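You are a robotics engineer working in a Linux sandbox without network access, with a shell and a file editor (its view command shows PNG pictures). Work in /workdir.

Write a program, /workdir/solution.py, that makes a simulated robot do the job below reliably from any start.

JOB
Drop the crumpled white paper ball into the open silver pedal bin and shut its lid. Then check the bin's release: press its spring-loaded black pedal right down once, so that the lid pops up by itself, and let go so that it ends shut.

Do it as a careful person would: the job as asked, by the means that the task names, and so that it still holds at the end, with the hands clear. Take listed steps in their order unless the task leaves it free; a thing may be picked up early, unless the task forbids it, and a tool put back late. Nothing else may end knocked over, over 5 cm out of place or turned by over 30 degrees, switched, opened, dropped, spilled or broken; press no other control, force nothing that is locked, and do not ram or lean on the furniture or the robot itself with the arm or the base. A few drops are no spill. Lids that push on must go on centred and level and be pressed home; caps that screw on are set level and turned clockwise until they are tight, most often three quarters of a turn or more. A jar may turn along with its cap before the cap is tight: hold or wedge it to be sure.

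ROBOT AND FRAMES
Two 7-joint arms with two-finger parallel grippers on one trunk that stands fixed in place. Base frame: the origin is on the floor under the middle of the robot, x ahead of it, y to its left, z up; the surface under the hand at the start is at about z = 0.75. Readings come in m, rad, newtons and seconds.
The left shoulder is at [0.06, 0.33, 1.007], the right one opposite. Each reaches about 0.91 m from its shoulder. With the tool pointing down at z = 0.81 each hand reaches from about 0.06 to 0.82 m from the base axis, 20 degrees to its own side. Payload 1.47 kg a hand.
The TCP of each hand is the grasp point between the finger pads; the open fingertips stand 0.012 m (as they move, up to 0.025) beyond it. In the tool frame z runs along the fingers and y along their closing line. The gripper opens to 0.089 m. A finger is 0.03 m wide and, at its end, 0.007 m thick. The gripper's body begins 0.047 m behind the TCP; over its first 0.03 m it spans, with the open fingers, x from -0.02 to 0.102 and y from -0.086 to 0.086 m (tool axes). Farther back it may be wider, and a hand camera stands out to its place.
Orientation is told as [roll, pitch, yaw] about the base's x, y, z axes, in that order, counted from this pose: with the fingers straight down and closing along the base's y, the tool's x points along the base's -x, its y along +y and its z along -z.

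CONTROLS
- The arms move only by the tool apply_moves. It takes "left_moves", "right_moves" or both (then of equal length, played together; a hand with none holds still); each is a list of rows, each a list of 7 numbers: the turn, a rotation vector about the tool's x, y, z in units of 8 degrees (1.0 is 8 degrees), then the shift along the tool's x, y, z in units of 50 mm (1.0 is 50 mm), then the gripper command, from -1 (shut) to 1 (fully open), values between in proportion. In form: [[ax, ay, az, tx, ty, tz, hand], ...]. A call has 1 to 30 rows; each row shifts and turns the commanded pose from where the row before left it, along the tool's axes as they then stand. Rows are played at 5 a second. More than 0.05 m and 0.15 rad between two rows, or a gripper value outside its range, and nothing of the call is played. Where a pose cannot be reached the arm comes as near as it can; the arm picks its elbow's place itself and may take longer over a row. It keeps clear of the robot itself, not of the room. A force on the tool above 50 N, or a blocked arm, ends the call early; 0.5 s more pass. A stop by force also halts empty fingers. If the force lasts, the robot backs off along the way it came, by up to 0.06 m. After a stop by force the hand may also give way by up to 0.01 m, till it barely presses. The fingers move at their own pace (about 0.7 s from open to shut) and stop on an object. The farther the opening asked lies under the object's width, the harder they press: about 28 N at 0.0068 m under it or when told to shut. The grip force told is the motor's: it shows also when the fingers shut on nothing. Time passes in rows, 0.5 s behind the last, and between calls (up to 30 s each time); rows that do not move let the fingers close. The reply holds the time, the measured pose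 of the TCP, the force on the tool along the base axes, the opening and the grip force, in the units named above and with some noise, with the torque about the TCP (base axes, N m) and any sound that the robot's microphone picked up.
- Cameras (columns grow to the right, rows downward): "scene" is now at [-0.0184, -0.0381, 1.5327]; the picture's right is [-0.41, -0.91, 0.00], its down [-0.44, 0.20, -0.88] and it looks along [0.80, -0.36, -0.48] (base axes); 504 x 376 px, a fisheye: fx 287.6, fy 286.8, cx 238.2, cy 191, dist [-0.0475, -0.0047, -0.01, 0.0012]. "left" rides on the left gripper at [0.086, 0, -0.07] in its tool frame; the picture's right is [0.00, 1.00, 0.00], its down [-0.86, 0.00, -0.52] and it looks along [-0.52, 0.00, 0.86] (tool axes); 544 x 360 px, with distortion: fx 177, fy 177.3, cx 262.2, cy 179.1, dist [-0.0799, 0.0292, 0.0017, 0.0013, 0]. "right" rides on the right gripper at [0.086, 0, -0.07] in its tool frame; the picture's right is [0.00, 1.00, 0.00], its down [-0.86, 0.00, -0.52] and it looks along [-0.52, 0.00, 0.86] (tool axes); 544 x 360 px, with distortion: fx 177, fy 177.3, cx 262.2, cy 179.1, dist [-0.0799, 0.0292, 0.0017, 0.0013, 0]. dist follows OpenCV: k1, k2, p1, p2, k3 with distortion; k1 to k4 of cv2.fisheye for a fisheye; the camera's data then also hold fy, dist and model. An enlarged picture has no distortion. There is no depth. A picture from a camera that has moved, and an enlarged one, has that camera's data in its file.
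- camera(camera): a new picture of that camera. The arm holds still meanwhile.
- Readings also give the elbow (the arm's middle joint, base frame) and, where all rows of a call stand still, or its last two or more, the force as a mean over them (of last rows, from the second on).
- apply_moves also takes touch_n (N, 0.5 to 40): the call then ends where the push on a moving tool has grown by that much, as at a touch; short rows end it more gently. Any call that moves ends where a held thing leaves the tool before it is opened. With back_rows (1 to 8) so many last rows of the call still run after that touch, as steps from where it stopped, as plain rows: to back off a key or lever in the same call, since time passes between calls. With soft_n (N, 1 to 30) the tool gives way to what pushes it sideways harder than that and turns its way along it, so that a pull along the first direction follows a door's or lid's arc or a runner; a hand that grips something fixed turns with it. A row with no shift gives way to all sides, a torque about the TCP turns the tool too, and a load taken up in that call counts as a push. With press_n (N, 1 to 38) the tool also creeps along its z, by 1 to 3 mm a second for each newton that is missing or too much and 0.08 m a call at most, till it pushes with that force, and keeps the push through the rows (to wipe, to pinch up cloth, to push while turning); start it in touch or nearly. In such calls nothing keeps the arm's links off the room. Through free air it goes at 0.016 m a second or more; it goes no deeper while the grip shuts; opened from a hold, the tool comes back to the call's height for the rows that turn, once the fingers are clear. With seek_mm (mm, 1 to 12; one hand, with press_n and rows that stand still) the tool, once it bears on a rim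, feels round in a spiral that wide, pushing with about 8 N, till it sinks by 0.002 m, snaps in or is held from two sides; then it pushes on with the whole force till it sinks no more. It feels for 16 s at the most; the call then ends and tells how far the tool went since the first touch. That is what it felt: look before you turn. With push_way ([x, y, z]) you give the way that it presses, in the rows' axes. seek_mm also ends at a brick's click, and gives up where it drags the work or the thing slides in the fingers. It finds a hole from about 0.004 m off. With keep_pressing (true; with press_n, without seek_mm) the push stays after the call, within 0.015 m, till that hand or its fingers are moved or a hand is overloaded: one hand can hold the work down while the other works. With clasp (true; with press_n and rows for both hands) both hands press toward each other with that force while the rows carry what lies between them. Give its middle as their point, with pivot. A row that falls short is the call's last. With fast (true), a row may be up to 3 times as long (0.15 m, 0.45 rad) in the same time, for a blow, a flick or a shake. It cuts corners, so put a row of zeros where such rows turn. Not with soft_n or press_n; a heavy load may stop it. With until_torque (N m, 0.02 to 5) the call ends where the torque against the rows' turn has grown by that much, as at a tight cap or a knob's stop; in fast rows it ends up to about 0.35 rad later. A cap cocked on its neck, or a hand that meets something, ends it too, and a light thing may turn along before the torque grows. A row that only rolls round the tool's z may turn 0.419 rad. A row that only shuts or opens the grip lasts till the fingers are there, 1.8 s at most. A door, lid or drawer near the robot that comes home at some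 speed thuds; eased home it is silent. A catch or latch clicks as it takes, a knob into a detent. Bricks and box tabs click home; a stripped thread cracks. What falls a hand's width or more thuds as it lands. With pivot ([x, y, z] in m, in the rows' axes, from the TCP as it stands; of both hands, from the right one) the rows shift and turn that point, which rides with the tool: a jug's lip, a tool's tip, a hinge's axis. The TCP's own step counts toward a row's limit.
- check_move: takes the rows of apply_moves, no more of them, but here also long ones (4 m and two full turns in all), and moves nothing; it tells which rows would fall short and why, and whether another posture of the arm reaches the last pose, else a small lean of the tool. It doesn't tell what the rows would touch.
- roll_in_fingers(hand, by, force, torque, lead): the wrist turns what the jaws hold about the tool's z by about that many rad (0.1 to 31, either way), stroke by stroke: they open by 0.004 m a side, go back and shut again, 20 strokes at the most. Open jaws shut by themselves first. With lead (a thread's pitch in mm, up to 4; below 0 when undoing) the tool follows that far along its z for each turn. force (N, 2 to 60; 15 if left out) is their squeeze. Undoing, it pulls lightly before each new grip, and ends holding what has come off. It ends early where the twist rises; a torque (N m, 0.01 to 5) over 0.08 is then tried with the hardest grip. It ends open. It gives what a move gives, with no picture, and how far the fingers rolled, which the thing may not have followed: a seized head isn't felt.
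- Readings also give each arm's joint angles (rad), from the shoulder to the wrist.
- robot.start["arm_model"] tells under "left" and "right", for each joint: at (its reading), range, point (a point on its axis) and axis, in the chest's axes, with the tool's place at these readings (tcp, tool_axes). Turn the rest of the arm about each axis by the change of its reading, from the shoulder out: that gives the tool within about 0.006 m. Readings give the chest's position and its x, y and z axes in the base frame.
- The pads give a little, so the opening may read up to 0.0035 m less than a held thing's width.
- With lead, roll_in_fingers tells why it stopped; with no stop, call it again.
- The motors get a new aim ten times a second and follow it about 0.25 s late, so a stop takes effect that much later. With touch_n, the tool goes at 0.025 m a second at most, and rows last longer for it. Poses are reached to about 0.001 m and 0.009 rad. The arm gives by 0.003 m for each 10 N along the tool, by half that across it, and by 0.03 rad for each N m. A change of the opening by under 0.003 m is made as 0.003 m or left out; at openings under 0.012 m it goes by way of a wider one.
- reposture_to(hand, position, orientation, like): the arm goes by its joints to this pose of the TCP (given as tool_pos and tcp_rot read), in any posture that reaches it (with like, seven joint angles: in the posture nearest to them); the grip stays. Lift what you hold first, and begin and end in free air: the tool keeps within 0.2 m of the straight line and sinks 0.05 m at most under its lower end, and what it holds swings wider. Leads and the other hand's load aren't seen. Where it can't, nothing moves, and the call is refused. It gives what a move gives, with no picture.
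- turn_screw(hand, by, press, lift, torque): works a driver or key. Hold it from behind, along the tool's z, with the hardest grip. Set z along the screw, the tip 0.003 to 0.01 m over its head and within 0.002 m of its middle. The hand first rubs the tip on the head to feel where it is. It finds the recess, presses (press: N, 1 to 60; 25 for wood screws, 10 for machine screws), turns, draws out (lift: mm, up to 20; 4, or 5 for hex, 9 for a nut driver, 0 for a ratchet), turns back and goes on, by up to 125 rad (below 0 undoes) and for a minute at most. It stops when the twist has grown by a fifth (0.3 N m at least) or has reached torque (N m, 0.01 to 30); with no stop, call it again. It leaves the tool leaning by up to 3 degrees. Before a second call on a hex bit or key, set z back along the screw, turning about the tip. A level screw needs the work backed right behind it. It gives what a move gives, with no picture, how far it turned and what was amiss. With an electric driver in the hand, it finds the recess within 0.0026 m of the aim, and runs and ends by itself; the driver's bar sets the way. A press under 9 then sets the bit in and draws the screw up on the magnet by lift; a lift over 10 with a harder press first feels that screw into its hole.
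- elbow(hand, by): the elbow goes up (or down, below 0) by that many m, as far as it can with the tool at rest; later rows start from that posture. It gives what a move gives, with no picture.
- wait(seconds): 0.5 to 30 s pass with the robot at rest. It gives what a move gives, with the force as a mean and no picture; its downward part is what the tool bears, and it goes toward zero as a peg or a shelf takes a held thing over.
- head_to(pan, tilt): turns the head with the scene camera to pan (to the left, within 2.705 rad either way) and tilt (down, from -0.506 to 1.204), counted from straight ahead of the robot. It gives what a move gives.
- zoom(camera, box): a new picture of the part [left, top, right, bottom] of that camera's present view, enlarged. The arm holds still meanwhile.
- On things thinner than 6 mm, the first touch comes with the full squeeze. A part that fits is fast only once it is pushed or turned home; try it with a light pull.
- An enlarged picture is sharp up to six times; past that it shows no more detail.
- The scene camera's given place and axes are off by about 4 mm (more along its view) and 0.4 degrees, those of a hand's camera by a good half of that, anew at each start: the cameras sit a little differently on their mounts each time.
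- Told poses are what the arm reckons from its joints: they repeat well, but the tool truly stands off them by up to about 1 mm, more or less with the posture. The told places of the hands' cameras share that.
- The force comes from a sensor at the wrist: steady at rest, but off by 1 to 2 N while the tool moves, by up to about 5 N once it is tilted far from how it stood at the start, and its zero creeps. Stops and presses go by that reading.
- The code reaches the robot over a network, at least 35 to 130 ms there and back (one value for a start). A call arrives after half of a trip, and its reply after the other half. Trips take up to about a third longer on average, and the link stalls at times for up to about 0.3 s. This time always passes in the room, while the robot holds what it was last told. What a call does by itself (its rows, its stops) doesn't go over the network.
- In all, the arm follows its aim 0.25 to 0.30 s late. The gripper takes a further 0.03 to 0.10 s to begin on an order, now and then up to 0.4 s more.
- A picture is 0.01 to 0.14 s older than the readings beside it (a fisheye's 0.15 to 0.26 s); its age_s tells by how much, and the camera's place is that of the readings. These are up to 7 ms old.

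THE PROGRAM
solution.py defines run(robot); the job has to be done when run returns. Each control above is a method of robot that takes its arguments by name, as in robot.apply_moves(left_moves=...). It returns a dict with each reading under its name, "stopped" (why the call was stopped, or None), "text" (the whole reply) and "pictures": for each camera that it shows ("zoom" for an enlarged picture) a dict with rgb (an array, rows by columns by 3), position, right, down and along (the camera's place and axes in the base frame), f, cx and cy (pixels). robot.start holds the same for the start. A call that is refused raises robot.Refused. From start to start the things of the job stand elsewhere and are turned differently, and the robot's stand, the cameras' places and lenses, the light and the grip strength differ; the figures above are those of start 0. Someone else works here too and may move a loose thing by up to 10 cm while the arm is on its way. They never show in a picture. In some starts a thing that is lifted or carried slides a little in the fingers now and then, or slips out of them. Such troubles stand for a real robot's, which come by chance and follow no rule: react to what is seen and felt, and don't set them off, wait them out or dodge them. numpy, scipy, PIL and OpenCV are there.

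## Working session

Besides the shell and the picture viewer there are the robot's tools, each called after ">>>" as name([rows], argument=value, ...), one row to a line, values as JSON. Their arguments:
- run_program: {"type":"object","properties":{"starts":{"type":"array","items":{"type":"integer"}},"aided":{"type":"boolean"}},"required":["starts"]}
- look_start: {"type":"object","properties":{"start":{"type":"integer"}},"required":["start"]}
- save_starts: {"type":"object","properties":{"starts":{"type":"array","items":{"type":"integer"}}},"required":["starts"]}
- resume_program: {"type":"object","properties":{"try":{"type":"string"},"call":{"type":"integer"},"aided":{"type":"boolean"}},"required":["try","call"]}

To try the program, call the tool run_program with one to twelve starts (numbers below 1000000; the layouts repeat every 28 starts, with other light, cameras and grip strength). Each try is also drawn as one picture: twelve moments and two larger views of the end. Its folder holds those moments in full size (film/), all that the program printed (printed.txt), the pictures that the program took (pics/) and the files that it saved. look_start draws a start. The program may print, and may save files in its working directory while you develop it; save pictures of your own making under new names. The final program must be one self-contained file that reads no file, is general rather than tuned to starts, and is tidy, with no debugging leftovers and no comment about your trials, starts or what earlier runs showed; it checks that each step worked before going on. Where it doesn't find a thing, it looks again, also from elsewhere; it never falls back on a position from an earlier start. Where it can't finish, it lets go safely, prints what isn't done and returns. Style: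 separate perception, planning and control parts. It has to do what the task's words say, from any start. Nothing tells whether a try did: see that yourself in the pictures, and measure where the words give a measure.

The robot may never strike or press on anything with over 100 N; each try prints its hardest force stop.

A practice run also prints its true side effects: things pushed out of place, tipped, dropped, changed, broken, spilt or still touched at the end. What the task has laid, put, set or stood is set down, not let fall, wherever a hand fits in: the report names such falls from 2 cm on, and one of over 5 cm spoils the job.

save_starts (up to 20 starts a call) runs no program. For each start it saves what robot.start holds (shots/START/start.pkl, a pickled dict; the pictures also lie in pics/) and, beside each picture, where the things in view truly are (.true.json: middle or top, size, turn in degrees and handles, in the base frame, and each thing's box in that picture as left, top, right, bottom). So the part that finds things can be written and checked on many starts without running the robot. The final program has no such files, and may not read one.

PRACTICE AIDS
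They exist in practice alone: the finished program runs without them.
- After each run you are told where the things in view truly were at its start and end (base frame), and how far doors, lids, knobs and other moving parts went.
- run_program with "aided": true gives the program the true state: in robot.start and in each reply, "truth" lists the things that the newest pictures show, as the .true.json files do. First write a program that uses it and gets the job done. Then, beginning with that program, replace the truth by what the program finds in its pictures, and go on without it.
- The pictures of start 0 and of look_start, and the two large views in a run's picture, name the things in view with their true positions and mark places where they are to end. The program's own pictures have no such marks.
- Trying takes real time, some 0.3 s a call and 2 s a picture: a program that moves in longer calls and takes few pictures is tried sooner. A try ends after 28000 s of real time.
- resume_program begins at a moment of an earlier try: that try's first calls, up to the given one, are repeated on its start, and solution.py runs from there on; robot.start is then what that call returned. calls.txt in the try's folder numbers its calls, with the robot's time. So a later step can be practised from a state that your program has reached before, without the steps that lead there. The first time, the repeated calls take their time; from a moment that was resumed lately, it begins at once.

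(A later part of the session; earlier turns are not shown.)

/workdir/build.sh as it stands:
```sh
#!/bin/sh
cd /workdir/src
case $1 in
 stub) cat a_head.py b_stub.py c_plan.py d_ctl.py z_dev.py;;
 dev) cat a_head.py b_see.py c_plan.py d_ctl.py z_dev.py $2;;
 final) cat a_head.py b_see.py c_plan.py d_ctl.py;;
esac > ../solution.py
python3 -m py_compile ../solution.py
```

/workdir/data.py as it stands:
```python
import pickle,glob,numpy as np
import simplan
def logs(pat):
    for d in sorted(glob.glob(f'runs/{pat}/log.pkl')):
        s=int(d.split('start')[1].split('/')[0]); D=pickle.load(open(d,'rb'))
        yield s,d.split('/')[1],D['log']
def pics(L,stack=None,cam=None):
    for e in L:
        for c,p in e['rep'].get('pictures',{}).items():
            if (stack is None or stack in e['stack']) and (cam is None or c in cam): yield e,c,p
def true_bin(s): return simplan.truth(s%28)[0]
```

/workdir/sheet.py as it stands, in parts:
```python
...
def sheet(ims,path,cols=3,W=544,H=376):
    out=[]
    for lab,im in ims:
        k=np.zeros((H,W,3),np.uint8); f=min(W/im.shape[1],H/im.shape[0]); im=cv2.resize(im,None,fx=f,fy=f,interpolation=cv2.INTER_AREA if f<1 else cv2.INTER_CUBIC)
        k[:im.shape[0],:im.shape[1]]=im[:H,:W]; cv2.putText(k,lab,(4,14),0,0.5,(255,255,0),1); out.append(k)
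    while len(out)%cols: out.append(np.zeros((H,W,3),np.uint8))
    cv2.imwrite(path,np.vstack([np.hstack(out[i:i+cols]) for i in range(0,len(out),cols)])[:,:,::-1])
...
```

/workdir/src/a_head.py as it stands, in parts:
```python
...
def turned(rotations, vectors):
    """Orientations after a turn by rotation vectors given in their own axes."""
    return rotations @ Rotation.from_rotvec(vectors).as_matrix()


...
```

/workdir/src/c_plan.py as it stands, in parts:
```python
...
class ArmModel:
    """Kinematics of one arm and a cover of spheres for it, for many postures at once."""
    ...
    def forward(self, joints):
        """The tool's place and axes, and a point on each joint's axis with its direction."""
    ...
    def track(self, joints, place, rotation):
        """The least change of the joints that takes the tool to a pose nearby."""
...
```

View /workdir/runs/021_start120/pics/044_right.png

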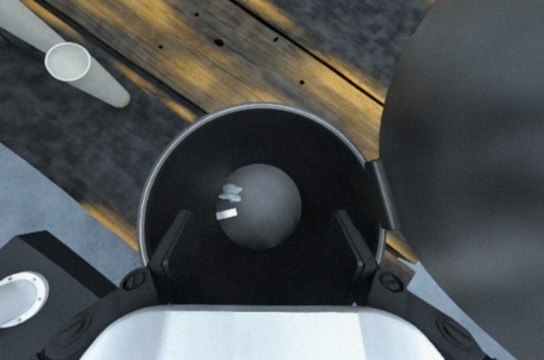

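>>> run_program(starts=[1020,2029,3038,4047,5056,6065,7074,8083,9092,10101,11110,12119], aided=false)

```text
start 1020: the program ran to its end; ended at 138 s after 72 calls; force stops 0; side effects: none; picture: runs/022_start1020/film.png
truly, at the start (base frame, m): paper ball middle [0.647, -0.146, 0.763], turned -54.0 degrees; pedal bin lid middle [0.713, 0.005, 1.224], turned to 94.0 degrees (shut 0.0, open 94.0); pedal middle [0.485, 0.196, 0.789], turned to -0.0 degrees (shut 0.0, open 6.0)
truly, at the end (base frame, m): paper ball middle [0.62, 0.137, 0.787], turned -94.0 degrees; pedal bin lid middle [0.599, 0.101, 1.113], turned to -0.0 degrees (shut 0.0, open 94.0); pedal middle [0.485, 0.196, 0.789], turned to -0.0 degrees (shut 0.0, open 6.0)
truly, parts that move: pedal bin lid turns from 0 (shut) to 94 (open) degrees: 94 at the start, -0 to 94 on the way, -0 at the end; pedal turns from 0 (shut) to 6 (open) degrees: -0 at the start, -0 to 6.4 on the way, -0 at the end
Done: dropping the ball into the bin.
Done: shutting the lid.
Done: checking the pedal.

start 2029: the program ran to its end; ended at 142 s after 73 calls; force stops 0; side effects: none; picture: runs/022_start2029/film.png
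truly, at the start (base frame, m): paper ball middle [0.383, -0.102, 0.763], turned -93.0 degrees; pedal bin lid middle [0.713, -0.095, 1.224], turned to 94.0 degrees (shut 0.0, open 94.0); pedal middle [0.485, 0.096, 0.789], turned to -0.0 degrees (shut 0.0, open 6.0)
truly, at the end (base frame, m): paper ball middle [0.589, -0.012, 0.787], turned -66.0 degrees; pedal bin lid middle [0.599, 0.001, 1.113], turned to -0.0 degrees (shut 0.0, open 94.0); pedal middle [0.485, 0.096, 0.789], turned to -0.0 degrees (shut 0.0, open 6.0)
truly, parts that move: pedal bin lid turns from 0 (shut) to 94 (open) degrees: 94 at the start, -0 to 94 on the way, -0 at the end; pedal turns from 0 (shut) to 6 (open) degrees: -0 at the start, -0 to 6.4 on the way, -0 at the end
Done: dropping the ball into the bin.
Done: shutting the lid.
Done: checking the pedal.

start 3038: the program ran to its end; ended at 139 s after 73 calls; force stops 0; side effects: none; picture: runs/022_start3038/film.png
truly, at the start (base frame, m): paper ball middle [0.389, -0.258, 0.763], turned 33.0 degrees; pedal bin lid middle [0.763, -0.245, 1.224], turned to 94.0 degrees (shut 0.0, open 94.0); pedal middle [0.535, -0.054, 0.789], turned to -0.0 degrees (shut 0.0, open 6.0)
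truly, at the end (base frame, m): paper ball middle [0.638, -0.083, 0.795], turned 94.0 degrees; pedal bin lid middle [0.649, -0.149, 1.113], turned to -0.0 degrees (shut 0.0, open 94.0); pedal middle [0.535, -0.053, 0.789], turned to -0.0 degrees (shut 0.0, open 6.0)
truly, parts that move: pedal bin lid turns from 0 (shut) to 94 (open) degrees: 94 at the start, -0 to 94 on the way, -0 at the end; pedal turns from 0 (shut) to 6 (open) degrees: -0 at the start, -0 to 6.3 on the way, -0 at the end
Done: dropping the ball into the bin.
Done: shutting the lid.
Done: checking the pedal.

start 4047: the program ran to its end; ended at 141 s after 74 calls; force stops 0; side effects: none; picture: runs/022_start4047/film.png
truly, at the start (base frame, m): paper ball middle [0.66, -0.122, 0.763], turned -78.0 degrees; pedal bin lid middle [0.713, 0.005, 1.224], turned to 94.0 degrees (shut 0.0, open 94.0); pedal middle [0.485, 0.196, 0.789], turned to -0.0 degrees (shut 0.0, open 6.0)
truly, at the end (base frame, m): pedal bin lid middle [0.599, 0.101, 1.113], turned to -0.0 degrees (shut 0.0, open 94.0); pedal middle [0.485, 0.196, 0.789], turned to -0.0 degrees (shut 0.0, open 6.0)
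truly, parts that move: pedal bin lid turns from 0 (shut) to 94 (open) degrees: 94 at the start, -0 to 94 on the way, -0 at the end; pedal turns from 0 (shut) to 6 (open) degrees: -0 at the start, -0 to 6.4 on the way, -0 at the end
Done: dropping the ball into the bin.
Done: shutting the lid.
Done: checking the pedal.

start 5056: the program ran to its end; ended at 170 s after 99 calls; force stops 0; side effects: none; picture: runs/022_start5056/film.png
truly, at the start (base frame, m): paper ball middle [0.282, -0.224, 0.763], turned 35.0 degrees; pedal bin lid middle [0.663, -0.095, 1.224], turned to 94.0 degrees (shut 0.0, open 94.0); pedal middle [0.435, 0.096, 0.789], turned to -0.0 degrees (shut 0.0, open 6.0)
truly, at the end (base frame, m): paper ball middle [0.489, -0.009, 0.787], turned 169.0 degrees; pedal bin lid middle [0.549, 0.001, 1.113], turned to -0.0 degrees (shut 0.0, open 94.0); pedal middle [0.435, 0.096, 0.789], turned to -0.0 degrees (shut 0.0, open 6.0)
truly, parts that move: pedal bin lid turns from 0 (shut) to 94 (open) degrees: 94 at the start, -0 to 94 on the way, -0 at the end; pedal turns from 0 (shut) to 6 (open) degrees: -0 at the start, -0 to 6.3 on the way, -0 at the end
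Setback: stopped in row 16 (right hand): the held thing left the tool; the commanded pose is now the measured one.
Done: dropping the ball into the bin.
Done: shutting the lid.
Done: checking the pedal.

start 6065: the program ran to its end; ended at 141 s after 73 calls; force stops 0; side effects: none; picture: runs/022_start6065/film.png
truly, at the start (base frame, m): paper ball middle [0.536, -0.055, 0.763], turned 142.0 degrees; pedal bin lid middle [0.713, 0.105, 1.224], turned to 94.0 degrees (shut 0.0, open 94.0); pedal middle [0.485, 0.296, 0.789], turned to -0.0 degrees (shut 0.0, open 6.0)
truly, at the end (base frame, m): paper ball middle [0.643, 0.187, 0.786], turned -108.0 degrees; pedal bin lid middle [0.599, 0.201, 1.113], turned to -0.0 degrees (shut 0.0, open 94.0); pedal middle [0.485, 0.296, 0.789], turned to -0.0 degrees (shut 0.0, open 6.0)
truly, parts that move: pedal bin lid turns from 0 (shut) to 94 (open) degrees: 94 at the start, -0 to 94 on the way, -0 at the end; pedal turns from 0 (shut) to 6 (open) degrees: -0 at the start, -0 to 6.4 on the way, -0 at the end
Done: dropping the ball into the bin.
Done: shutting the lid.
Done: checking the pedal.

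start 7074: the program ran to its end; ended at 138 s after 73 calls; force stops 0; side effects: none; picture: runs/022_start7074/film.png
truly, at the start (base frame, m): paper ball middle [0.493, -0.479, 0.763], turned -117.0 degrees; pedal bin lid middle [0.613, -0.195, 1.224], turned to 94.0 degrees (shut 0.0, open 94.0); pedal middle [0.385, -0.004, 0.789], turned to -0.0 degrees (shut 0.0, open 6.0)
truly, at the end (base frame, m): paper ball middle [0.503, -0.088, 0.787], turned 175.0 degrees; pedal bin lid middle [0.499, -0.099, 1.113], turned to -0.0 degrees (shut 0.0, open 94.0); pedal middle [0.385, -0.004, 0.789], turned to -0.0 degrees (shut 0.0, open 6.0)
truly, parts that move: pedal bin lid turns from 0 (shut) to 94 (open) degrees: 94 at the start, -0 to 94 on the way, -0 at the end; pedal turns from 0 (shut) to 6 (open) degrees: -0 at the start, -0 to 6.4 on the way, -0 at the end
Done: dropping the ball into the bin.
Done: shutting the lid.
Done: checking the pedal.

start 8083: the program ran to its end; ended at 145 s after 78 calls; force stops 0; side effects: none; picture: runs/022_start8083/film.png
truly, at the start (base frame, m): paper ball middle [0.294, -0.049, 0.763], turned -115.0 degrees; pedal bin lid middle [0.663, -0.045, 1.224], turned to 94.0 degrees (shut 0.0, open 94.0); pedal middle [0.435, 0.146, 0.789], turned to -0.0 degrees (shut 0.0, open 6.0)
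truly, at the end (base frame, m): paper ball middle [0.546, 0.076, 0.787], turned -76.0 degrees; pedal bin lid middle [0.549, 0.051, 1.113], turned to -0.0 degrees (shut 0.0, open 94.0); pedal middle [0.435, 0.146, 0.789], turned to -0.0 degrees (shut 0.0, open 6.0)
truly, parts that move: pedal bin lid turns from 0 (shut) to 94 (open) degrees: 94 at the start, -0 to 94 on the way, -0 at the end; pedal turns from 0 (shut) to 6 (open) degrees: -0 at the start, -0 to 6.4 on the way, -0 at the end
Done: dropping the ball into the bin.
Done: shutting the lid.
Done: checking the pedal.

start 9092: the program ran to its end; ended at 144 s after 79 calls; force stops 0; side effects: none; picture: runs/022_start9092/film.png
truly, at the start (base frame, m): paper ball middle [0.611, -0.223, 0.763], turned -99.0 degrees; pedal bin lid middle [0.763, -0.045, 1.224], turned to 94.0 degrees (shut 0.0, open 94.0); pedal middle [0.535, 0.146, 0.789], turned to -0.0 degrees (shut 0.0, open 6.0)
truly, at the end (base frame, m): paper ball middle [0.597, 0.04, 0.786], turned 11.0 degrees; pedal bin lid middle [0.649, 0.051, 1.113], turned to -0.0 degrees (shut 0.0, open 94.0); pedal middle [0.535, 0.146, 0.789], turned to -0.0 degrees (shut 0.0, open 6.0)
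truly, parts that move: pedal bin lid turns from 0 (shut) to 94 (open) degrees: 94 at the start, -0 to 94 on the way, -0 at the end; pedal turns from 0 (shut) to 6 (open) degrees: -0 at the start, -0 to 6.4 on the way, -0 at the end
Done: dropping the ball into the bin.
Done: shutting the lid.
Done: checking the pedal.

start 10101: the program ran to its end; ended at 150 s after 78 calls; force stops 0; side effects: none; picture: runs/022_start10101/film.png
truly, at the start (base frame, m): paper ball middle [0.62, -0.172, 0.763], turned -104.0 degrees; pedal bin lid middle [0.663, 0.055, 1.224], turned to 94.0 degrees (shut 0.0, open 94.0); pedal middle [0.435, 0.246, 0.789], turned to -0.0 degrees (shut 0.0, open 6.0)
truly, at the end (base frame, m): paper ball middle [0.571, 0.172, 0.787], turned -50.0 degrees; pedal bin lid middle [0.549, 0.151, 1.113], turned to -0.0 degrees (shut 0.0, open 94.0); pedal middle [0.435, 0.246, 0.789], turned to -0.0 degrees (shut 0.0, open 6.0)
truly, parts that move: pedal bin lid turns from 0 (shut) to 94 (open) degrees: 94 at the start, -0 to 94 on the way, -0 at the end; pedal turns from 0 (shut) to 6 (open) degrees: -0 at the start, -0 to 6.4 on the way, -0 at the end
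Done: dropping the ball into the bin.
Setback: the right arm fell short of its aim.
Done: shutting the lid.
Done: checking the pedal.

start 11110: the program ran to its end; ended at 141 s after 73 calls; force stops 0; side effects: none; picture: runs/022_start11110/film.png
truly, at the start (base frame, m): paper ball middle [0.598, -0.156, 0.763], turned 127.0 degrees; pedal bin lid middle [0.663, 0.055, 1.224], turned to 94.0 degrees (shut 0.0, open 94.0); pedal middle [0.435, 0.246, 0.789], turned to -0.0 degrees (shut 0.0, open 6.0)
truly, at the end (base frame, m): paper ball middle [0.606, 0.088, 0.786], turned -53.0 degrees; pedal bin lid middle [0.549, 0.151, 1.113], turned to -0.0 degrees (shut 0.0, open 94.0); pedal middle [0.435, 0.246, 0.789], turned to -0.0 degrees (shut 0.0, open 6.0)
truly, parts that move: pedal bin lid turns from 0 (shut) to 94 (open) degrees: 94 at the start, -0 to 94 on the way, -0 at the end; pedal turns from 0 (shut) to 6 (open) degrees: -0 at the start, -0 to 6.4 on the way, -0 at the end
Done: dropping the ball into the bin.
Done: shutting the lid.
Done: checking the pedal.

start 12119: the program ran to its end; ended at 140 s after 73 calls; force stops 0; side effects: none; picture: runs/022_start12119/film.png
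truly, at the start (base frame, m): paper ball middle [0.389, -0.277, 0.763], turned 26.0 degrees; pedal bin lid middle [0.663, -0.045, 1.224], turned to 94.0 degrees (shut 0.0, open 94.0); pedal middle [0.435, 0.146, 0.789], turned to -0.0 degrees (shut 0.0, open 6.0)
truly, at the end (base frame, m): paper ball middle [0.541, 0.064, 0.787], turned -132.0 degrees; pedal bin lid middle [0.549, 0.051, 1.113], turned to -0.0 degrees (shut 0.0, open 94.0); pedal middle [0.435, 0.146, 0.789], turned to -0.0 degrees (shut 0.0, open 6.0)
truly, parts that move: pedal bin lid turns from 0 (shut) to 94 (open) degrees: 94 at the start, -0 to 94 on the way, -0 at the end; pedal turns from 0 (shut) to 6 (open) degrees: -0 at the start, -0 to 6.3 on the way, -0 at the end
Done: dropping the ball into the bin.
Done: shutting the lid.
Done: checking the pedal.
```

```bash
cd /workdir && sed -n '38,66p' runs/022_start10101/calls.txt | tr '\n' ';'; echo; ls runs/022_start10101/ runs/022_start10101/film; python3 - <<'E'
import glob,cv2,sheet
ims=[]
for r in ('022_start4047',):
    f=sorted(glob.glob(f'runs/{r}/pics/*_right.png'))[-1]; ims.append((f[5:],cv2.imread(f)[:,:,::-1]))
for f in sorted(glob.glob('runs/022_start5056/pics/*.png')):
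    n=int(f.split('/')[-1][:3])
    if 26<n<70 and 'zoom' not in f and len(ims)<12: ims.append((f[-14:],cv2.imread(f)[:,:,::-1]))
sheet.sheet(ims,'v/a.png',cols=4,W=380,H=270)
E
```

```text
38 53.0 s apply_moves;39 54.6 s wait;40 54.8 s camera;41 57.6 s check_move;42 58.9 s apply_moves;43 62.9 s apply_moves;44 63.0 s camera;45 63.1 s zoom;46 67.7 s apply_moves;47 74.4 s apply_moves;48 75.2 s apply_moves;49 77.0 s apply_moves;50 78.7 s wait;51 83.4 s check_move;52 89.8 s apply_moves;53 91.8 s apply_moves;54 91.9 s camera;55 92.1 s zoom;56 95.1 s check_move;57 96.6 s apply_moves;58 100.6 s apply_moves;59 101.7 s head_to;60 102.8 s wait;61 102.9 s camera;62 103.1 s zoom;63 105.8 s apply_moves;64 111.2 s apply_moves;65 114.9 s apply_moves;66 115.0 s camera;
runs/022_start10101/:
calls.txt
film
film.png
pics
printed.txt
solution.py

runs/022_start10101/film:
00_0s.png
01_9s.png
02_24s.png
03_34s.png
04_51s.png
05_58s.png
06_74s.png
07_90s.png
08_103s.png
09_122s.png
10_137s.png
11_150s.png
```

View /workdir/v/a.png

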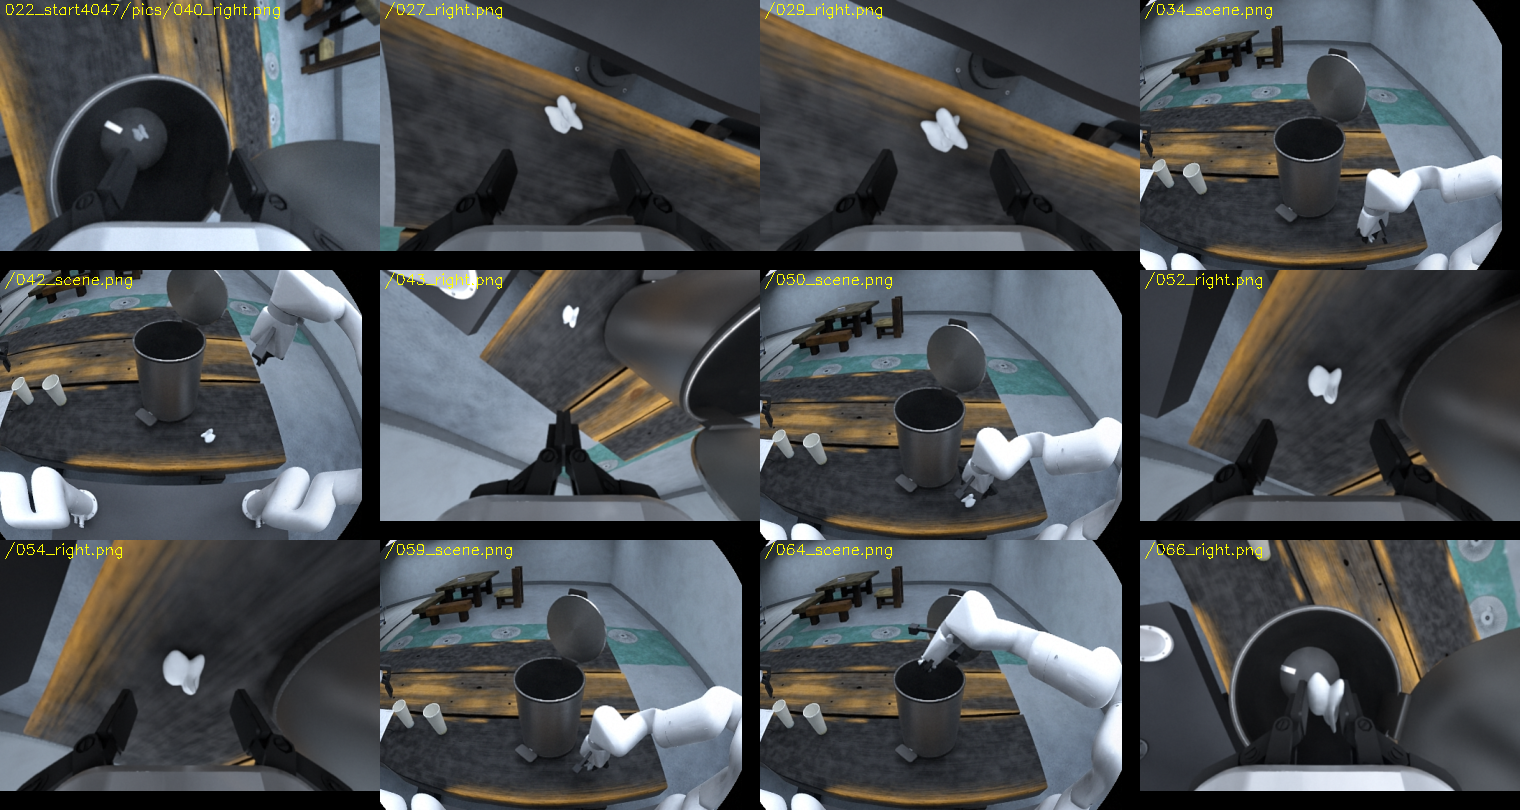

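View /workdir/runs/022_start10101/film.png

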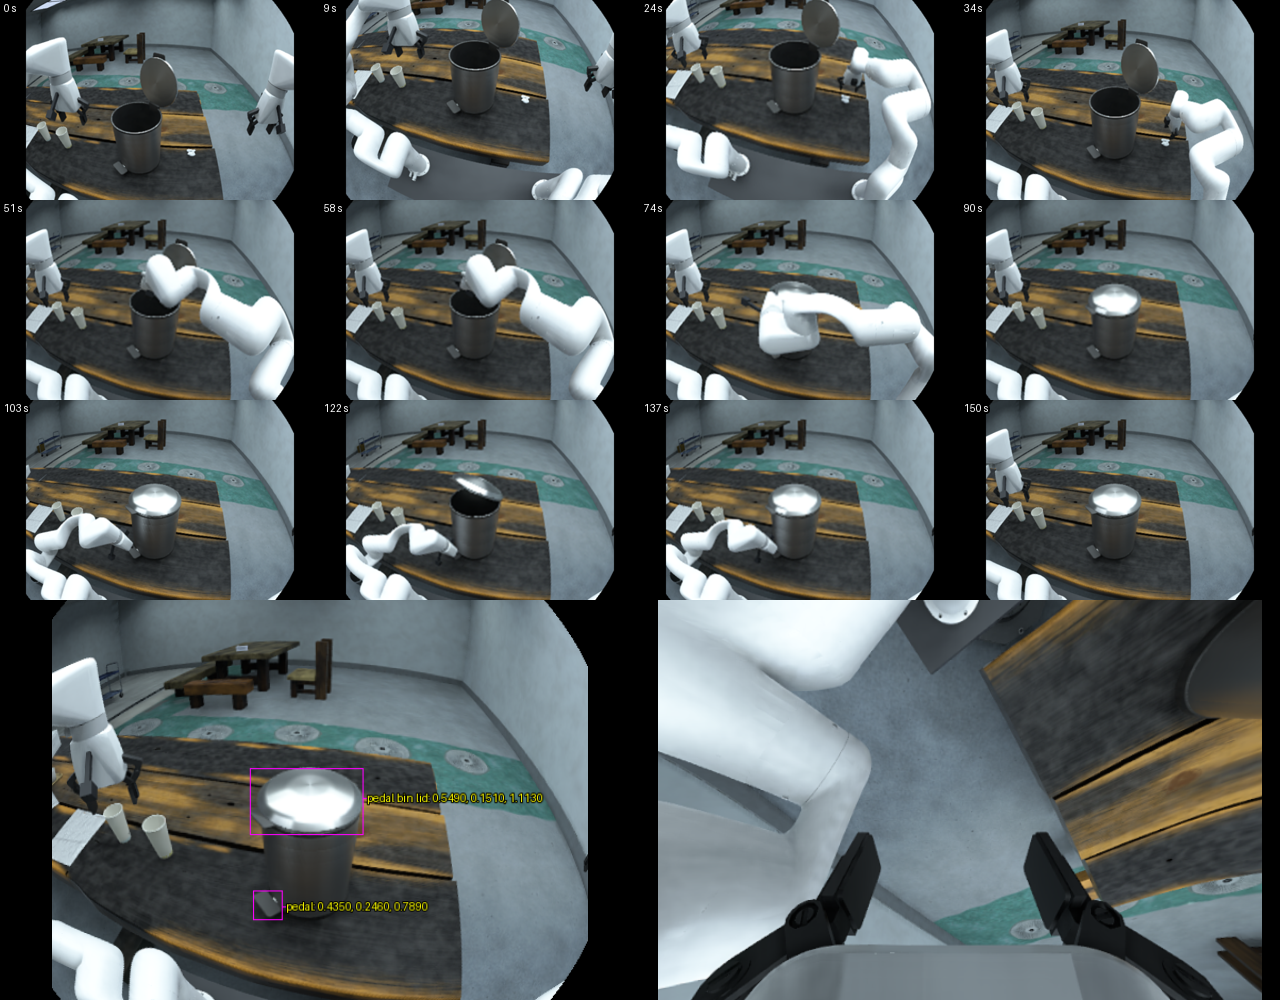

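```bash
cd /workdir && ./build.sh dev
```

```text
(no output)
```

>>> run_program(starts=[10101], aided=true)

```text
start 10101: the program ran to its end; ended at 144 s after 78 calls; force stops 0; side effects: none; picture: runs/023_start10101/film.png
truly, at the start (base frame, m): paper ball middle [0.62, -0.172, 0.763], turned -104.0 degrees; pedal bin lid middle [0.663, 0.055, 1.224], turned to 94.0 degrees (shut 0.0, open 94.0); pedal middle [0.435, 0.246, 0.789], turned to -0.0 degrees (shut 0.0, open 6.0)
truly, at the end (base frame, m): paper ball middle [0.483, 0.171, 0.786], turned -108.0 degrees; pedal bin lid middle [0.549, 0.151, 1.113], turned to -0.0 degrees (shut 0.0, open 94.0); pedal middle [0.435, 0.246, 0.789], turned to -0.0 degrees (shut 0.0, open 6.0)
truly, parts that move: pedal bin lid turns from 0 (shut) to 94 (open) degrees: 94 at the start, -0 to 94 on the way, -0 at the end; pedal turns from 0 (shut) to 6 (open) degrees: -0 at the start, -0 to 6.4 on the way, -0 at the end
Done: dropping the ball into the bin.
Done: shutting the lid.
Done: checking the pedal.
```

```bash
cd /workdir && ./build.sh final; grep -n "lead_lid\|rest\|check " runs/023_start10101/trace.txt | sed -n '1,30p' | cut -c1-260
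```

```text
13:12 check every row is in reach
14:13 15.9 rest/follow/go l 7 [0.2801, 0.4812, 1.2298] F [0.1, 0.1, 0.4] gap 0.0887 q [1.18, -1.03, -0.54, 1.66, -0.65, 2.32, -2.13]  {'ball': [0.62, -0.172, 0.763], ' lid': 94.0, 'edal': -0.0}
15:14 check every row is in reach
24:21 check every row is in reach
40:33 check every row is in reach
50:41 check every row is in reach
51:42 58.4 lead_lid_down/approach/set_gap r 1 [0.5407, 0.164, 1.1506] F [-0.6, -0.8, -1.7] gap 0.0477 q [1.41, 0.34, -0.65, 1.46, -0.15, 0.76, 1.03]  {'ball': [0.483, 0.171, 0.786], ' lid': 94.0, 'edal': -0.0}
56:46 66.5 lead_lid_down/follow/go r 17 [0.649, 0.0302, 1.3742] F [-1.6, -0.6, -1.7] gap 0.0477 q [2.54, -0.66, -1.54, 1.39, -0.74, 0.39, -0.02]  {'ball': [0.483, 0.171, 0.786], ' lid': 94.0, 'edal': -0.0}
57:47 73.2 lead_lid_down/follow/go r 30 [0.4238, 0.2183, 1.1736] F [-1.9, -0.3, -3.1] gap 0.0481 q [2.18, 0.12, -1.19, 1.87, -1.81, 0.41, 0.87]  {'ball': [0.483, 0.171, 0.786], ' lid': 9.8, 'edal': -0.0}
58:48 74.2 lead_lid_down/follow/go r 2 [0.4175, 0.2237, 1.1491] F [-2.0, -1.1, -3.2] gap 0.0481 q [2.18, 0.18, -1.17, 1.9, -1.87, 0.45, 0.93]  {'ball': [0.483, 0.171, 0.786], ' lid': 4.3, 'edal': -0.0}
59:49 77.1 shut_lid/lead_lid_down/go r 11 [0.4155, 0.225, 1.1067] F [-1.1, -0.8, -2.3] gap 0.0477 q [2.17, 0.29, -1.16, 1.94, -1.95, 0.49, 1.03] {'heard': 'thud'} {'ball': [0.483, 0.171, 0.786], ' lid': -0.0, 'edal': -0.0}
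60:50 78.9 lead_lid_down/withdraw/shift r 6 [0.3546, 0.1906, 1.116] F [-1.1, -0.8, -2.0] gap 0.0477 q [2.45, -0.16, -1.14, 2.18, -2.0, 0.92, 0.82]  {'ball': [0.483, 0.171, 0.786], ' lid': -0.0, 'edal': -0.0}
61:51 check every row is in reach
62:52 87.0 rest/follow/go r 25 [0.2781, -0.4813, 1.2269] F [0.1, 0.6, 0.1] gap 0.0477 q [1.82, -1.29, -0.3, 1.57, -0.8, 2.73, -1.57]  {'ball': [0.483, 0.171, 0.786], ' lid': -0.0, 'edal': -0.0}
63:53 88.2 clear_hands/rest/set_gap r 1 [0.2785, -0.4805, 1.2264] F [-0.1, 0.2, -0.1] gap 0.0887 q [1.82, -1.28, -0.3, 1.57, -0.8, 2.73, -1.56]  {'ball': [0.483, 0.171, 0.786], ' lid': -0.0, 'edal': -0.0}
67:56 check every row is in reach
87:74 check every row is in reach
88:75 142.4 rest/follow/go l 16 [0.2809, 0.4809, 1.2295] F [0.3, 0.0, 0.3] gap 0.0 q [1.11, -0.98, -0.56, 1.67, -0.61, 2.27, -2.2]  {'ball': [0.483, 0.171, 0.786], ' lid': -0.0, 'edal': -0.0}
89:76 143.8 clear_hands/rest/set_gap l 1 [0.2806, 0.4807, 1.2295] F [0.1, -0.2, 0.1] gap 0.0887 q [1.1, -0.98, -0.56, 1.67, -0.61, 2.27, -2.2]  {'ball': [0.483, 0.171, 0.786], ' lid': -0.0, 'edal': -0.0}
```

```bash
cd /workdir && cat > solution.py <<'E'
def run(robot):
    print(robot.start["text"][:1200])
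    m=robot.start.get("arm_model")
    if m: print(m["right"]["range"])
E
```

```text
(no output)
```

>>> resume_program(try="runs/022_start10101", call=47, aided=true)

```text
start 10101: the program ran to its end; ended at 74 s after 0 calls; force stops 0; side effects: pedal bin lid is still touched; picture: runs/024_start10101/film.png
truly, at the start (base frame, m): paper ball middle [0.62, -0.172, 0.763], turned -104.0 degrees; pedal bin lid middle [0.663, 0.055, 1.224], turned to 94.0 degrees (shut 0.0, open 94.0); pedal middle [0.435, 0.246, 0.789], turned to -0.0 degrees (shut 0.0, open 6.0)
truly, at the end (base frame, m): paper ball middle [0.571, 0.172, 0.787], turned -50.0 degrees; pedal bin lid middle [0.553, 0.148, 1.135], turned to 9.9 degrees (shut 0.0, open 94.0); pedal middle [0.435, 0.246, 0.789], turned to -0.0 degrees (shut 0.0, open 6.0); pedal bin middle [0.55, 0.15, 0.922], turned -130.0 degrees
truly, parts that move: pedal bin lid turns from 0 (shut) to 94 (open) degrees: 94 at the start, 9.9 to 94 on the way, 9.9 at the end; pedal turns from 0 (shut) to 6 (open) degrees: -0 at the start, -0 to -0 on the way, -0 at the end
time: 74.4
left_tool_pos: [0.2799, 0.4811, 1.2296]
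left_tcp_rot: [-0.004, 0.003, 0.6]
left_contact_force: [0.4, 0.1, 0.6]
left_wrist_torque: [-0.01, 0.05, 0.0]
left_finger_gap: 0.0887
left_grip_force: 0.0
left_joint angles: [1.185, -1.023, -0.545, 1.66, -0.644, 2.32, -2.136]
left_elbow: [0.0, 0.5499, 1.198]
right_tool_pos: [0.4261, 0.2195, 1.174]
right_tcp_rot: [1.312, 0.398, -1.267]
right_contact_force: [-1.1, -1.0, -3.0]
right_wrist_torque: [0.15, -0.28, 0.1]
right_finger_gap: 0.0481
right_grip_force: 0.4
right_joint angles: [3.056, -0.408, -1.663, 1.84, -1.876, 1.065, 0.604]
right_elbow: [0.1849, -0.2881, 1.274]
right joints allow a turn about the tool's z of: [2.443, -3.665]
chest position: [-0.0, -0.0, 1.0069]
chest axes: [[1.0, 0.0, 0.0], [0.0, 1.0, 0.0], [0.0, 0.0, 1.0]]
head pan, tilt: [0.246, 0.651]
[[-3.05433, 3.05433], [-2.02458, 2.05949], [-3.05433, 3.05433], [-0.05236, 3.15905], [-3.05433, 3.05433], [-1.65806, 3.10669], [-3.05433, 3.05433]]
```

>>> resume_program(try="runs/022_start10101", call=48, aided=true)

```text
start 10101: the program ran to its end; ended at 75 s after 0 calls; force stops 0; side effects: pedal bin lid is still touched; picture: runs/025_start10101/film.png
truly, at the start (base frame, m): paper ball middle [0.62, -0.172, 0.763], turned -104.0 degrees; pedal bin lid middle [0.663, 0.055, 1.224], turned to 94.0 degrees (shut 0.0, open 94.0); pedal middle [0.435, 0.246, 0.789], turned to -0.0 degrees (shut 0.0, open 6.0)
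truly, at the end (base frame, m): pedal bin lid middle [0.552, 0.148, 1.132], turned to 8.6 degrees (shut 0.0, open 94.0); pedal middle [0.435, 0.246, 0.789], turned to -0.0 degrees (shut 0.0, open 6.0); pedal bin middle [0.55, 0.15, 0.923], turned -130.0 degrees
truly, parts that move: pedal bin lid turns from 0 (shut) to 94 (open) degrees: 94 at the start, 8.6 to 94 on the way, 8.6 at the end; pedal turns from 0 (shut) to 6 (open) degrees: -0 at the start, -0 to -0 on the way, -0 at the end
time: 75.2
left_tool_pos: [0.28, 0.4811, 1.2296]
left_tcp_rot: [-0.004, 0.003, 0.6]
left_contact_force: [0.4, -0.1, 0.0]
left_wrist_torque: [0.01, 0.06, -0.01]
left_finger_gap: 0.0887
left_grip_force: 0.0
left_joint angles: [1.185, -1.023, -0.545, 1.66, -0.644, 2.32, -2.136]
left_elbow: [0.0, 0.5499, 1.198]
right_tool_pos: [0.4248, 0.2214, 1.1683]
right_tcp_rot: [1.318, 0.388, -1.267]
right_contact_force: [-1.8, 0.0, -3.3]
right_wrist_torque: [0.16, -0.29, 0.08]
right_finger_gap: 0.0481
right_grip_force: 0.8
right_joint angles: [3.06, -0.597, -1.543, 1.857, -2.011, 1.237, 0.555]
right_elbow: [0.2269, -0.2911, 1.25]
right hand out of reach, approached as far as the arm can: row 1 (row 1: joint 1 at its end (1 is at the shoulder); short by 0.007 m and 0.017 rad)
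right joints allow a turn about the tool's z of: [2.443, -3.665]
chest position: [0.0001, -0.0, 1.0069]
chest axes: [[1.0, 0.0, -0.0001], [0.0, 1.0, 0.0], [0.0001, 0.0, 1.0]]
head pan, tilt: [0.246, 0.651]
[[-3.05433, 3.05433], [-2.02458, 2.05949], [-3.05433, 3.05433], [-0.05236, 3.15905], [-3.05433, 3.05433], [-1.65806, 3.10669], [-3.05433, 3.05433]]
```

```bash
cd /workdir && ./build.sh final
```

```text
(no output)
```

```bash
cd /workdir && cat > p17.py <<'E'
import data,numpy as np
lo,hi=np.array([[-3.05433, 3.05433], [-2.02458, 2.05949], [-3.05433, 3.05433], [-0.05236, 3.15905], [-3.05433, 3.05433], [-1.65806, 3.10669], [-3.05433, 3.05433]]).T
R=[]
for pat in ('01[2-9]*','02[0-3]*'):
  for s,name,L in data.logs(pat):
    best=(9,)
    for e in L:
        if e['name']!='apply_moves': continue
        h='left' if 'left_moves' in e['args'] else 'right'
        if h=='left': continue
        q=np.array(e['rep'][h+'_joint angles']); m=np.minimum(q-lo,hi-q); best=min(best,(round(float(m.min()),2),int(m.argmin())+1,name,s%28,e['n'],'/'.join(e['stack'][-4:-2])))
    R.append(best)
R.sort(); print(len(R)); [print(r) for r in R[:14]]; print(np.percentile([r[0] for r in R],[25,50,75]))
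E
python3 p17.py
```

```text
73
(0.1, 7, '012_start28', 0, 18, 'pick/hover_over_ball')
(0.12, 7, '018_start0', 0, 33, 'hover_over_ball/approach')
(0.13, 7, '017_start9', 9, 22, 'approach/follow')
(0.16, 7, '015_start59', 3, 22, 'bin_the_ball')
(0.16, 7, '017_start3', 3, 28, 'pick/follow')
(0.19, 1, '016_start76', 20, 46, 'shut_lid/lead_lid_down')
(0.21, 7, '019_start9', 9, 26, 'hover_over_ball/approach')
(0.25, 7, '012_start23', 23, 15, 'pick/hover_over_ball')
(0.25, 7, '016_start72', 16, 28, 'bin_the_ball/pick')
(0.25, 7, '017_start0', 0, 21, 'pick/follow')
(0.26, 7, '015_start56', 0, 15, 'pick/hover_over_ball')
(0.27, 7, '018_start16', 16, 28, 'bin_the_ball/pick')
(0.3, 7, '015_start63', 7, 15, 'pick/hover_over_ball')
(0.3, 7, '019_start14', 14, 15, 'hover_over_ball/approach')
[0.34 0.48 0.58]
```

```bash
cd /workdir && cat > p18.py <<'E'
import data,pickle,glob
exec(''.join(open(f'src/{n}.py').read() for n in ['a_head','b_see','c_plan']))
np.set_printoptions(precision=2,suppress=True,linewidth=200)
E=[];N=[]
for d in sorted(glob.glob('runs/01[2-9]*/log.pkl')+glob.glob('runs/02[0-3]*/log.pkl')):
    D=pickle.load(open(d,'rb')); L=D['log']; q=None; prev=None
    for e in L:
        if e['name']=='apply_moves' and 'lead_lid_down' in e['stack'] and 'withdraw' not in e['stack'] and 'rest' not in e['stack']:
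            h='left' if 'left_moves' in e['args'] else 'right'
            if q is None:
                m=ArmModel(D['start'],h); q=np.array(prev[h+'_joint angles'])[None]; p,R,_,_=m.forward(q); p,R=p[0],R[0]
            for r in np.array(e['args'][h+'_moves']):
                p=p+R@r[3:6]*.05; R=turned(R,r[:3]*np.radians(8)); q=m.track(q,p[None],R[None])[0]
            real=np.array(e['rep'][h+'_joint angles'])
        elif q is not None and 'withdraw' in e['stack']: break
        prev=e['rd']
    if q is not None: E.append(real-q[0]); N.append((d[5:-8],q[0][0],real[0]))
E=np.array(E); print(len(E),'mean',E.mean(0),'sd',E.std(0),'\nmin',E.min(0),'max',E.max(0))
for n in sorted(N,key=lambda n:-n[2])[:12]: print(n[0],round(n[1],2),n[2])
E
python3 p18.py
```

```text
70 mean [ 0.03 -0.    0.01  0.03 -0.03  0.03 -0.  ] sd [0.18 0.05 0.1  0.21 0.18 0.13 0.1 ] 
min [-0.25 -0.28 -0.14 -0.05 -1.07 -0.04 -0.77] max [1.32 0.07 0.55 1.28 0.06 0.8  0.13]
023_start10101 2.14 2.175
016_start76 2.08 2.08
019_start15 2.03 2.066
017_start0 1.95 1.972
016_start71 1.98 1.96
015_start68 1.93 1.904
012_start28 1.87 1.869
020_start17 1.85 1.869
012_start5 1.88 1.866
016_start61 1.84 1.847
018_start0 1.85 1.847
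019_start12 1.85 1.836
```

```bash
cd /workdir && cat >> p18.py <<'E'
print()
for e,n in sorted(zip(E,N),key=lambda x:-np.abs(x[0]).max())[:6]: print(n[0],e)
E
python3 p18.py | tail -6; grep "lead_lid" runs/016_start76/trace.txt | cut -c1-190;  grep -h "approach/follow\|follow/go" runs/016_start76/trace.txt | cut -c1-190 | sed -n 5,9p
```

```text
018_start13 [ 1.32 -0.28  0.42  1.28 -1.07  0.77 -0.77]
018_start16 [ 0.7  -0.26  0.55  1.22 -1.07  0.8   0.13]
018_start5 [-0.25 -0.03  0.27  0.01 -0.    0.02 -0.03]
016_start72 [-0.14 -0.01  0.17  0.01 -0.04  0.02  0.02]
019_start18 [ 0.14 -0.02 -0.14  0.    0.01 -0.02 -0.  ]
012_start24 [-0.09 -0.02  0.13 -0.   -0.04  0.04  0.  ]
42 55.0 lead_lid_down/approach/set_gap r 1 [0.6345, 0.0516, 1.1563] F [0.1, -0.2, 0.0] gap 0.048 q [1.23, 0.51, -1.08, 1.32, 1.02, 1.13, -1.48]  {'ball': [0.579, 0.068, 0.787], ' lid': 94.0,
46 64.8 lead_lid_down/follow/go r 18 [0.7427, -0.0664, 1.3736] F [0.4, 0.2, 0.0] gap 0.048 q [2.87, -0.46, -2.31, 1.09, 0.44, 0.53, -0.89]  {'ball': [0.579, 0.068, 0.787], ' lid': 94.0, 'eda
47 71.4 lead_lid_down/follow/go r 30 [0.5248, 0.1213, 1.171] F [-0.7, 0.8, -1.1] gap 0.0485 q [2.15, 0.5, -1.54, 2.15, -0.04, -0.41, -0.63]  {'ball': [0.579, 0.068, 0.787], ' lid': 9.1, 'eda
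48 72.5 lead_lid_down/follow/go r 2 [0.5189, 0.1261, 1.1471] F [-0.6, 0.1, -0.7] gap 0.0485 q [2.12, 0.6, -1.51, 2.19, -0.02, -0.48, -0.62]  {'ball': [0.579, 0.068, 0.787], ' lid': 3.8, 'eda
49 75.3 shut_lid/lead_lid_down/go r 11 [0.5156, 0.1305, 1.106] F [0.1, 0.3, -0.3] gap 0.048 q [2.08, 0.77, -1.46, 2.22, 0.05, -0.55, -0.61]  {'ball': [0.579, 0.068, 0.787], ' lid': -0.0, 'ed
50 77.2 lead_lid_down/withdraw/shift r 6 [0.4549, 0.0974, 1.1159] F [0.4, 0.4, 0.3] gap 0.048 q [2.42, 0.76, -1.69, 2.45, 0.1, -0.54, -0.65]  {'ball': [0.579, 0.068, 0.787], ' lid': -0.0, 'e
28 35.7 pick/follow/go r 9 [0.6107, -0.2211, 0.774] F [-0.2, -0.3, 0.1] gap 0.0887 q [0.84, 0.72, -0.73, 1.83, 0.63, 0.84, -2.08]  {'ball': [0.611, -0.223, 0.763], ' lid': 94.0, 'edal': -0.0
34 47.5 drop/follow/go r 25 [0.6353, 0.0513, 1.1563] F [0.4, -0.5, -0.3] gap 0.0365 q [1.23, 0.51, -1.08, 1.32, 1.02, 1.13, -1.48]  {'ball': [0.638, 0.057, 1.146], ' lid': 94.0, 'edal': -0.0
43 59.1 approach/follow/go r 13 [0.6841, -0.1272, 1.393] F [0.4, 0.0, 0.3] gap 0.048 q [2.44, -0.16, -2.14, 1.36, 0.86, 0.65, -1.13]  {'ball': [0.579, 0.068, 0.787], ' lid': 94.0, 'edal': -0
46 64.8 lead_lid_down/follow/go r 18 [0.7427, -0.0664, 1.3736] F [0.4, 0.2, 0.0] gap 0.048 q [2.87, -0.46, -2.31, 1.09, 0.44, 0.53, -0.89]  {'ball': [0.579, 0.068, 0.787], ' lid': 94.0, 'eda
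47 71.4 lead_lid_down/follow/go r 30 [0.5248, 0.1213, 1.171] F [-0.7, 0.8, -1.1] gap 0.0485 q [2.15, 0.5, -1.54, 2.15, -0.04, -0.41, -0.63]  {'ball': [0.579, 0.068, 0.787], ' lid': 9.1, 'eda
```

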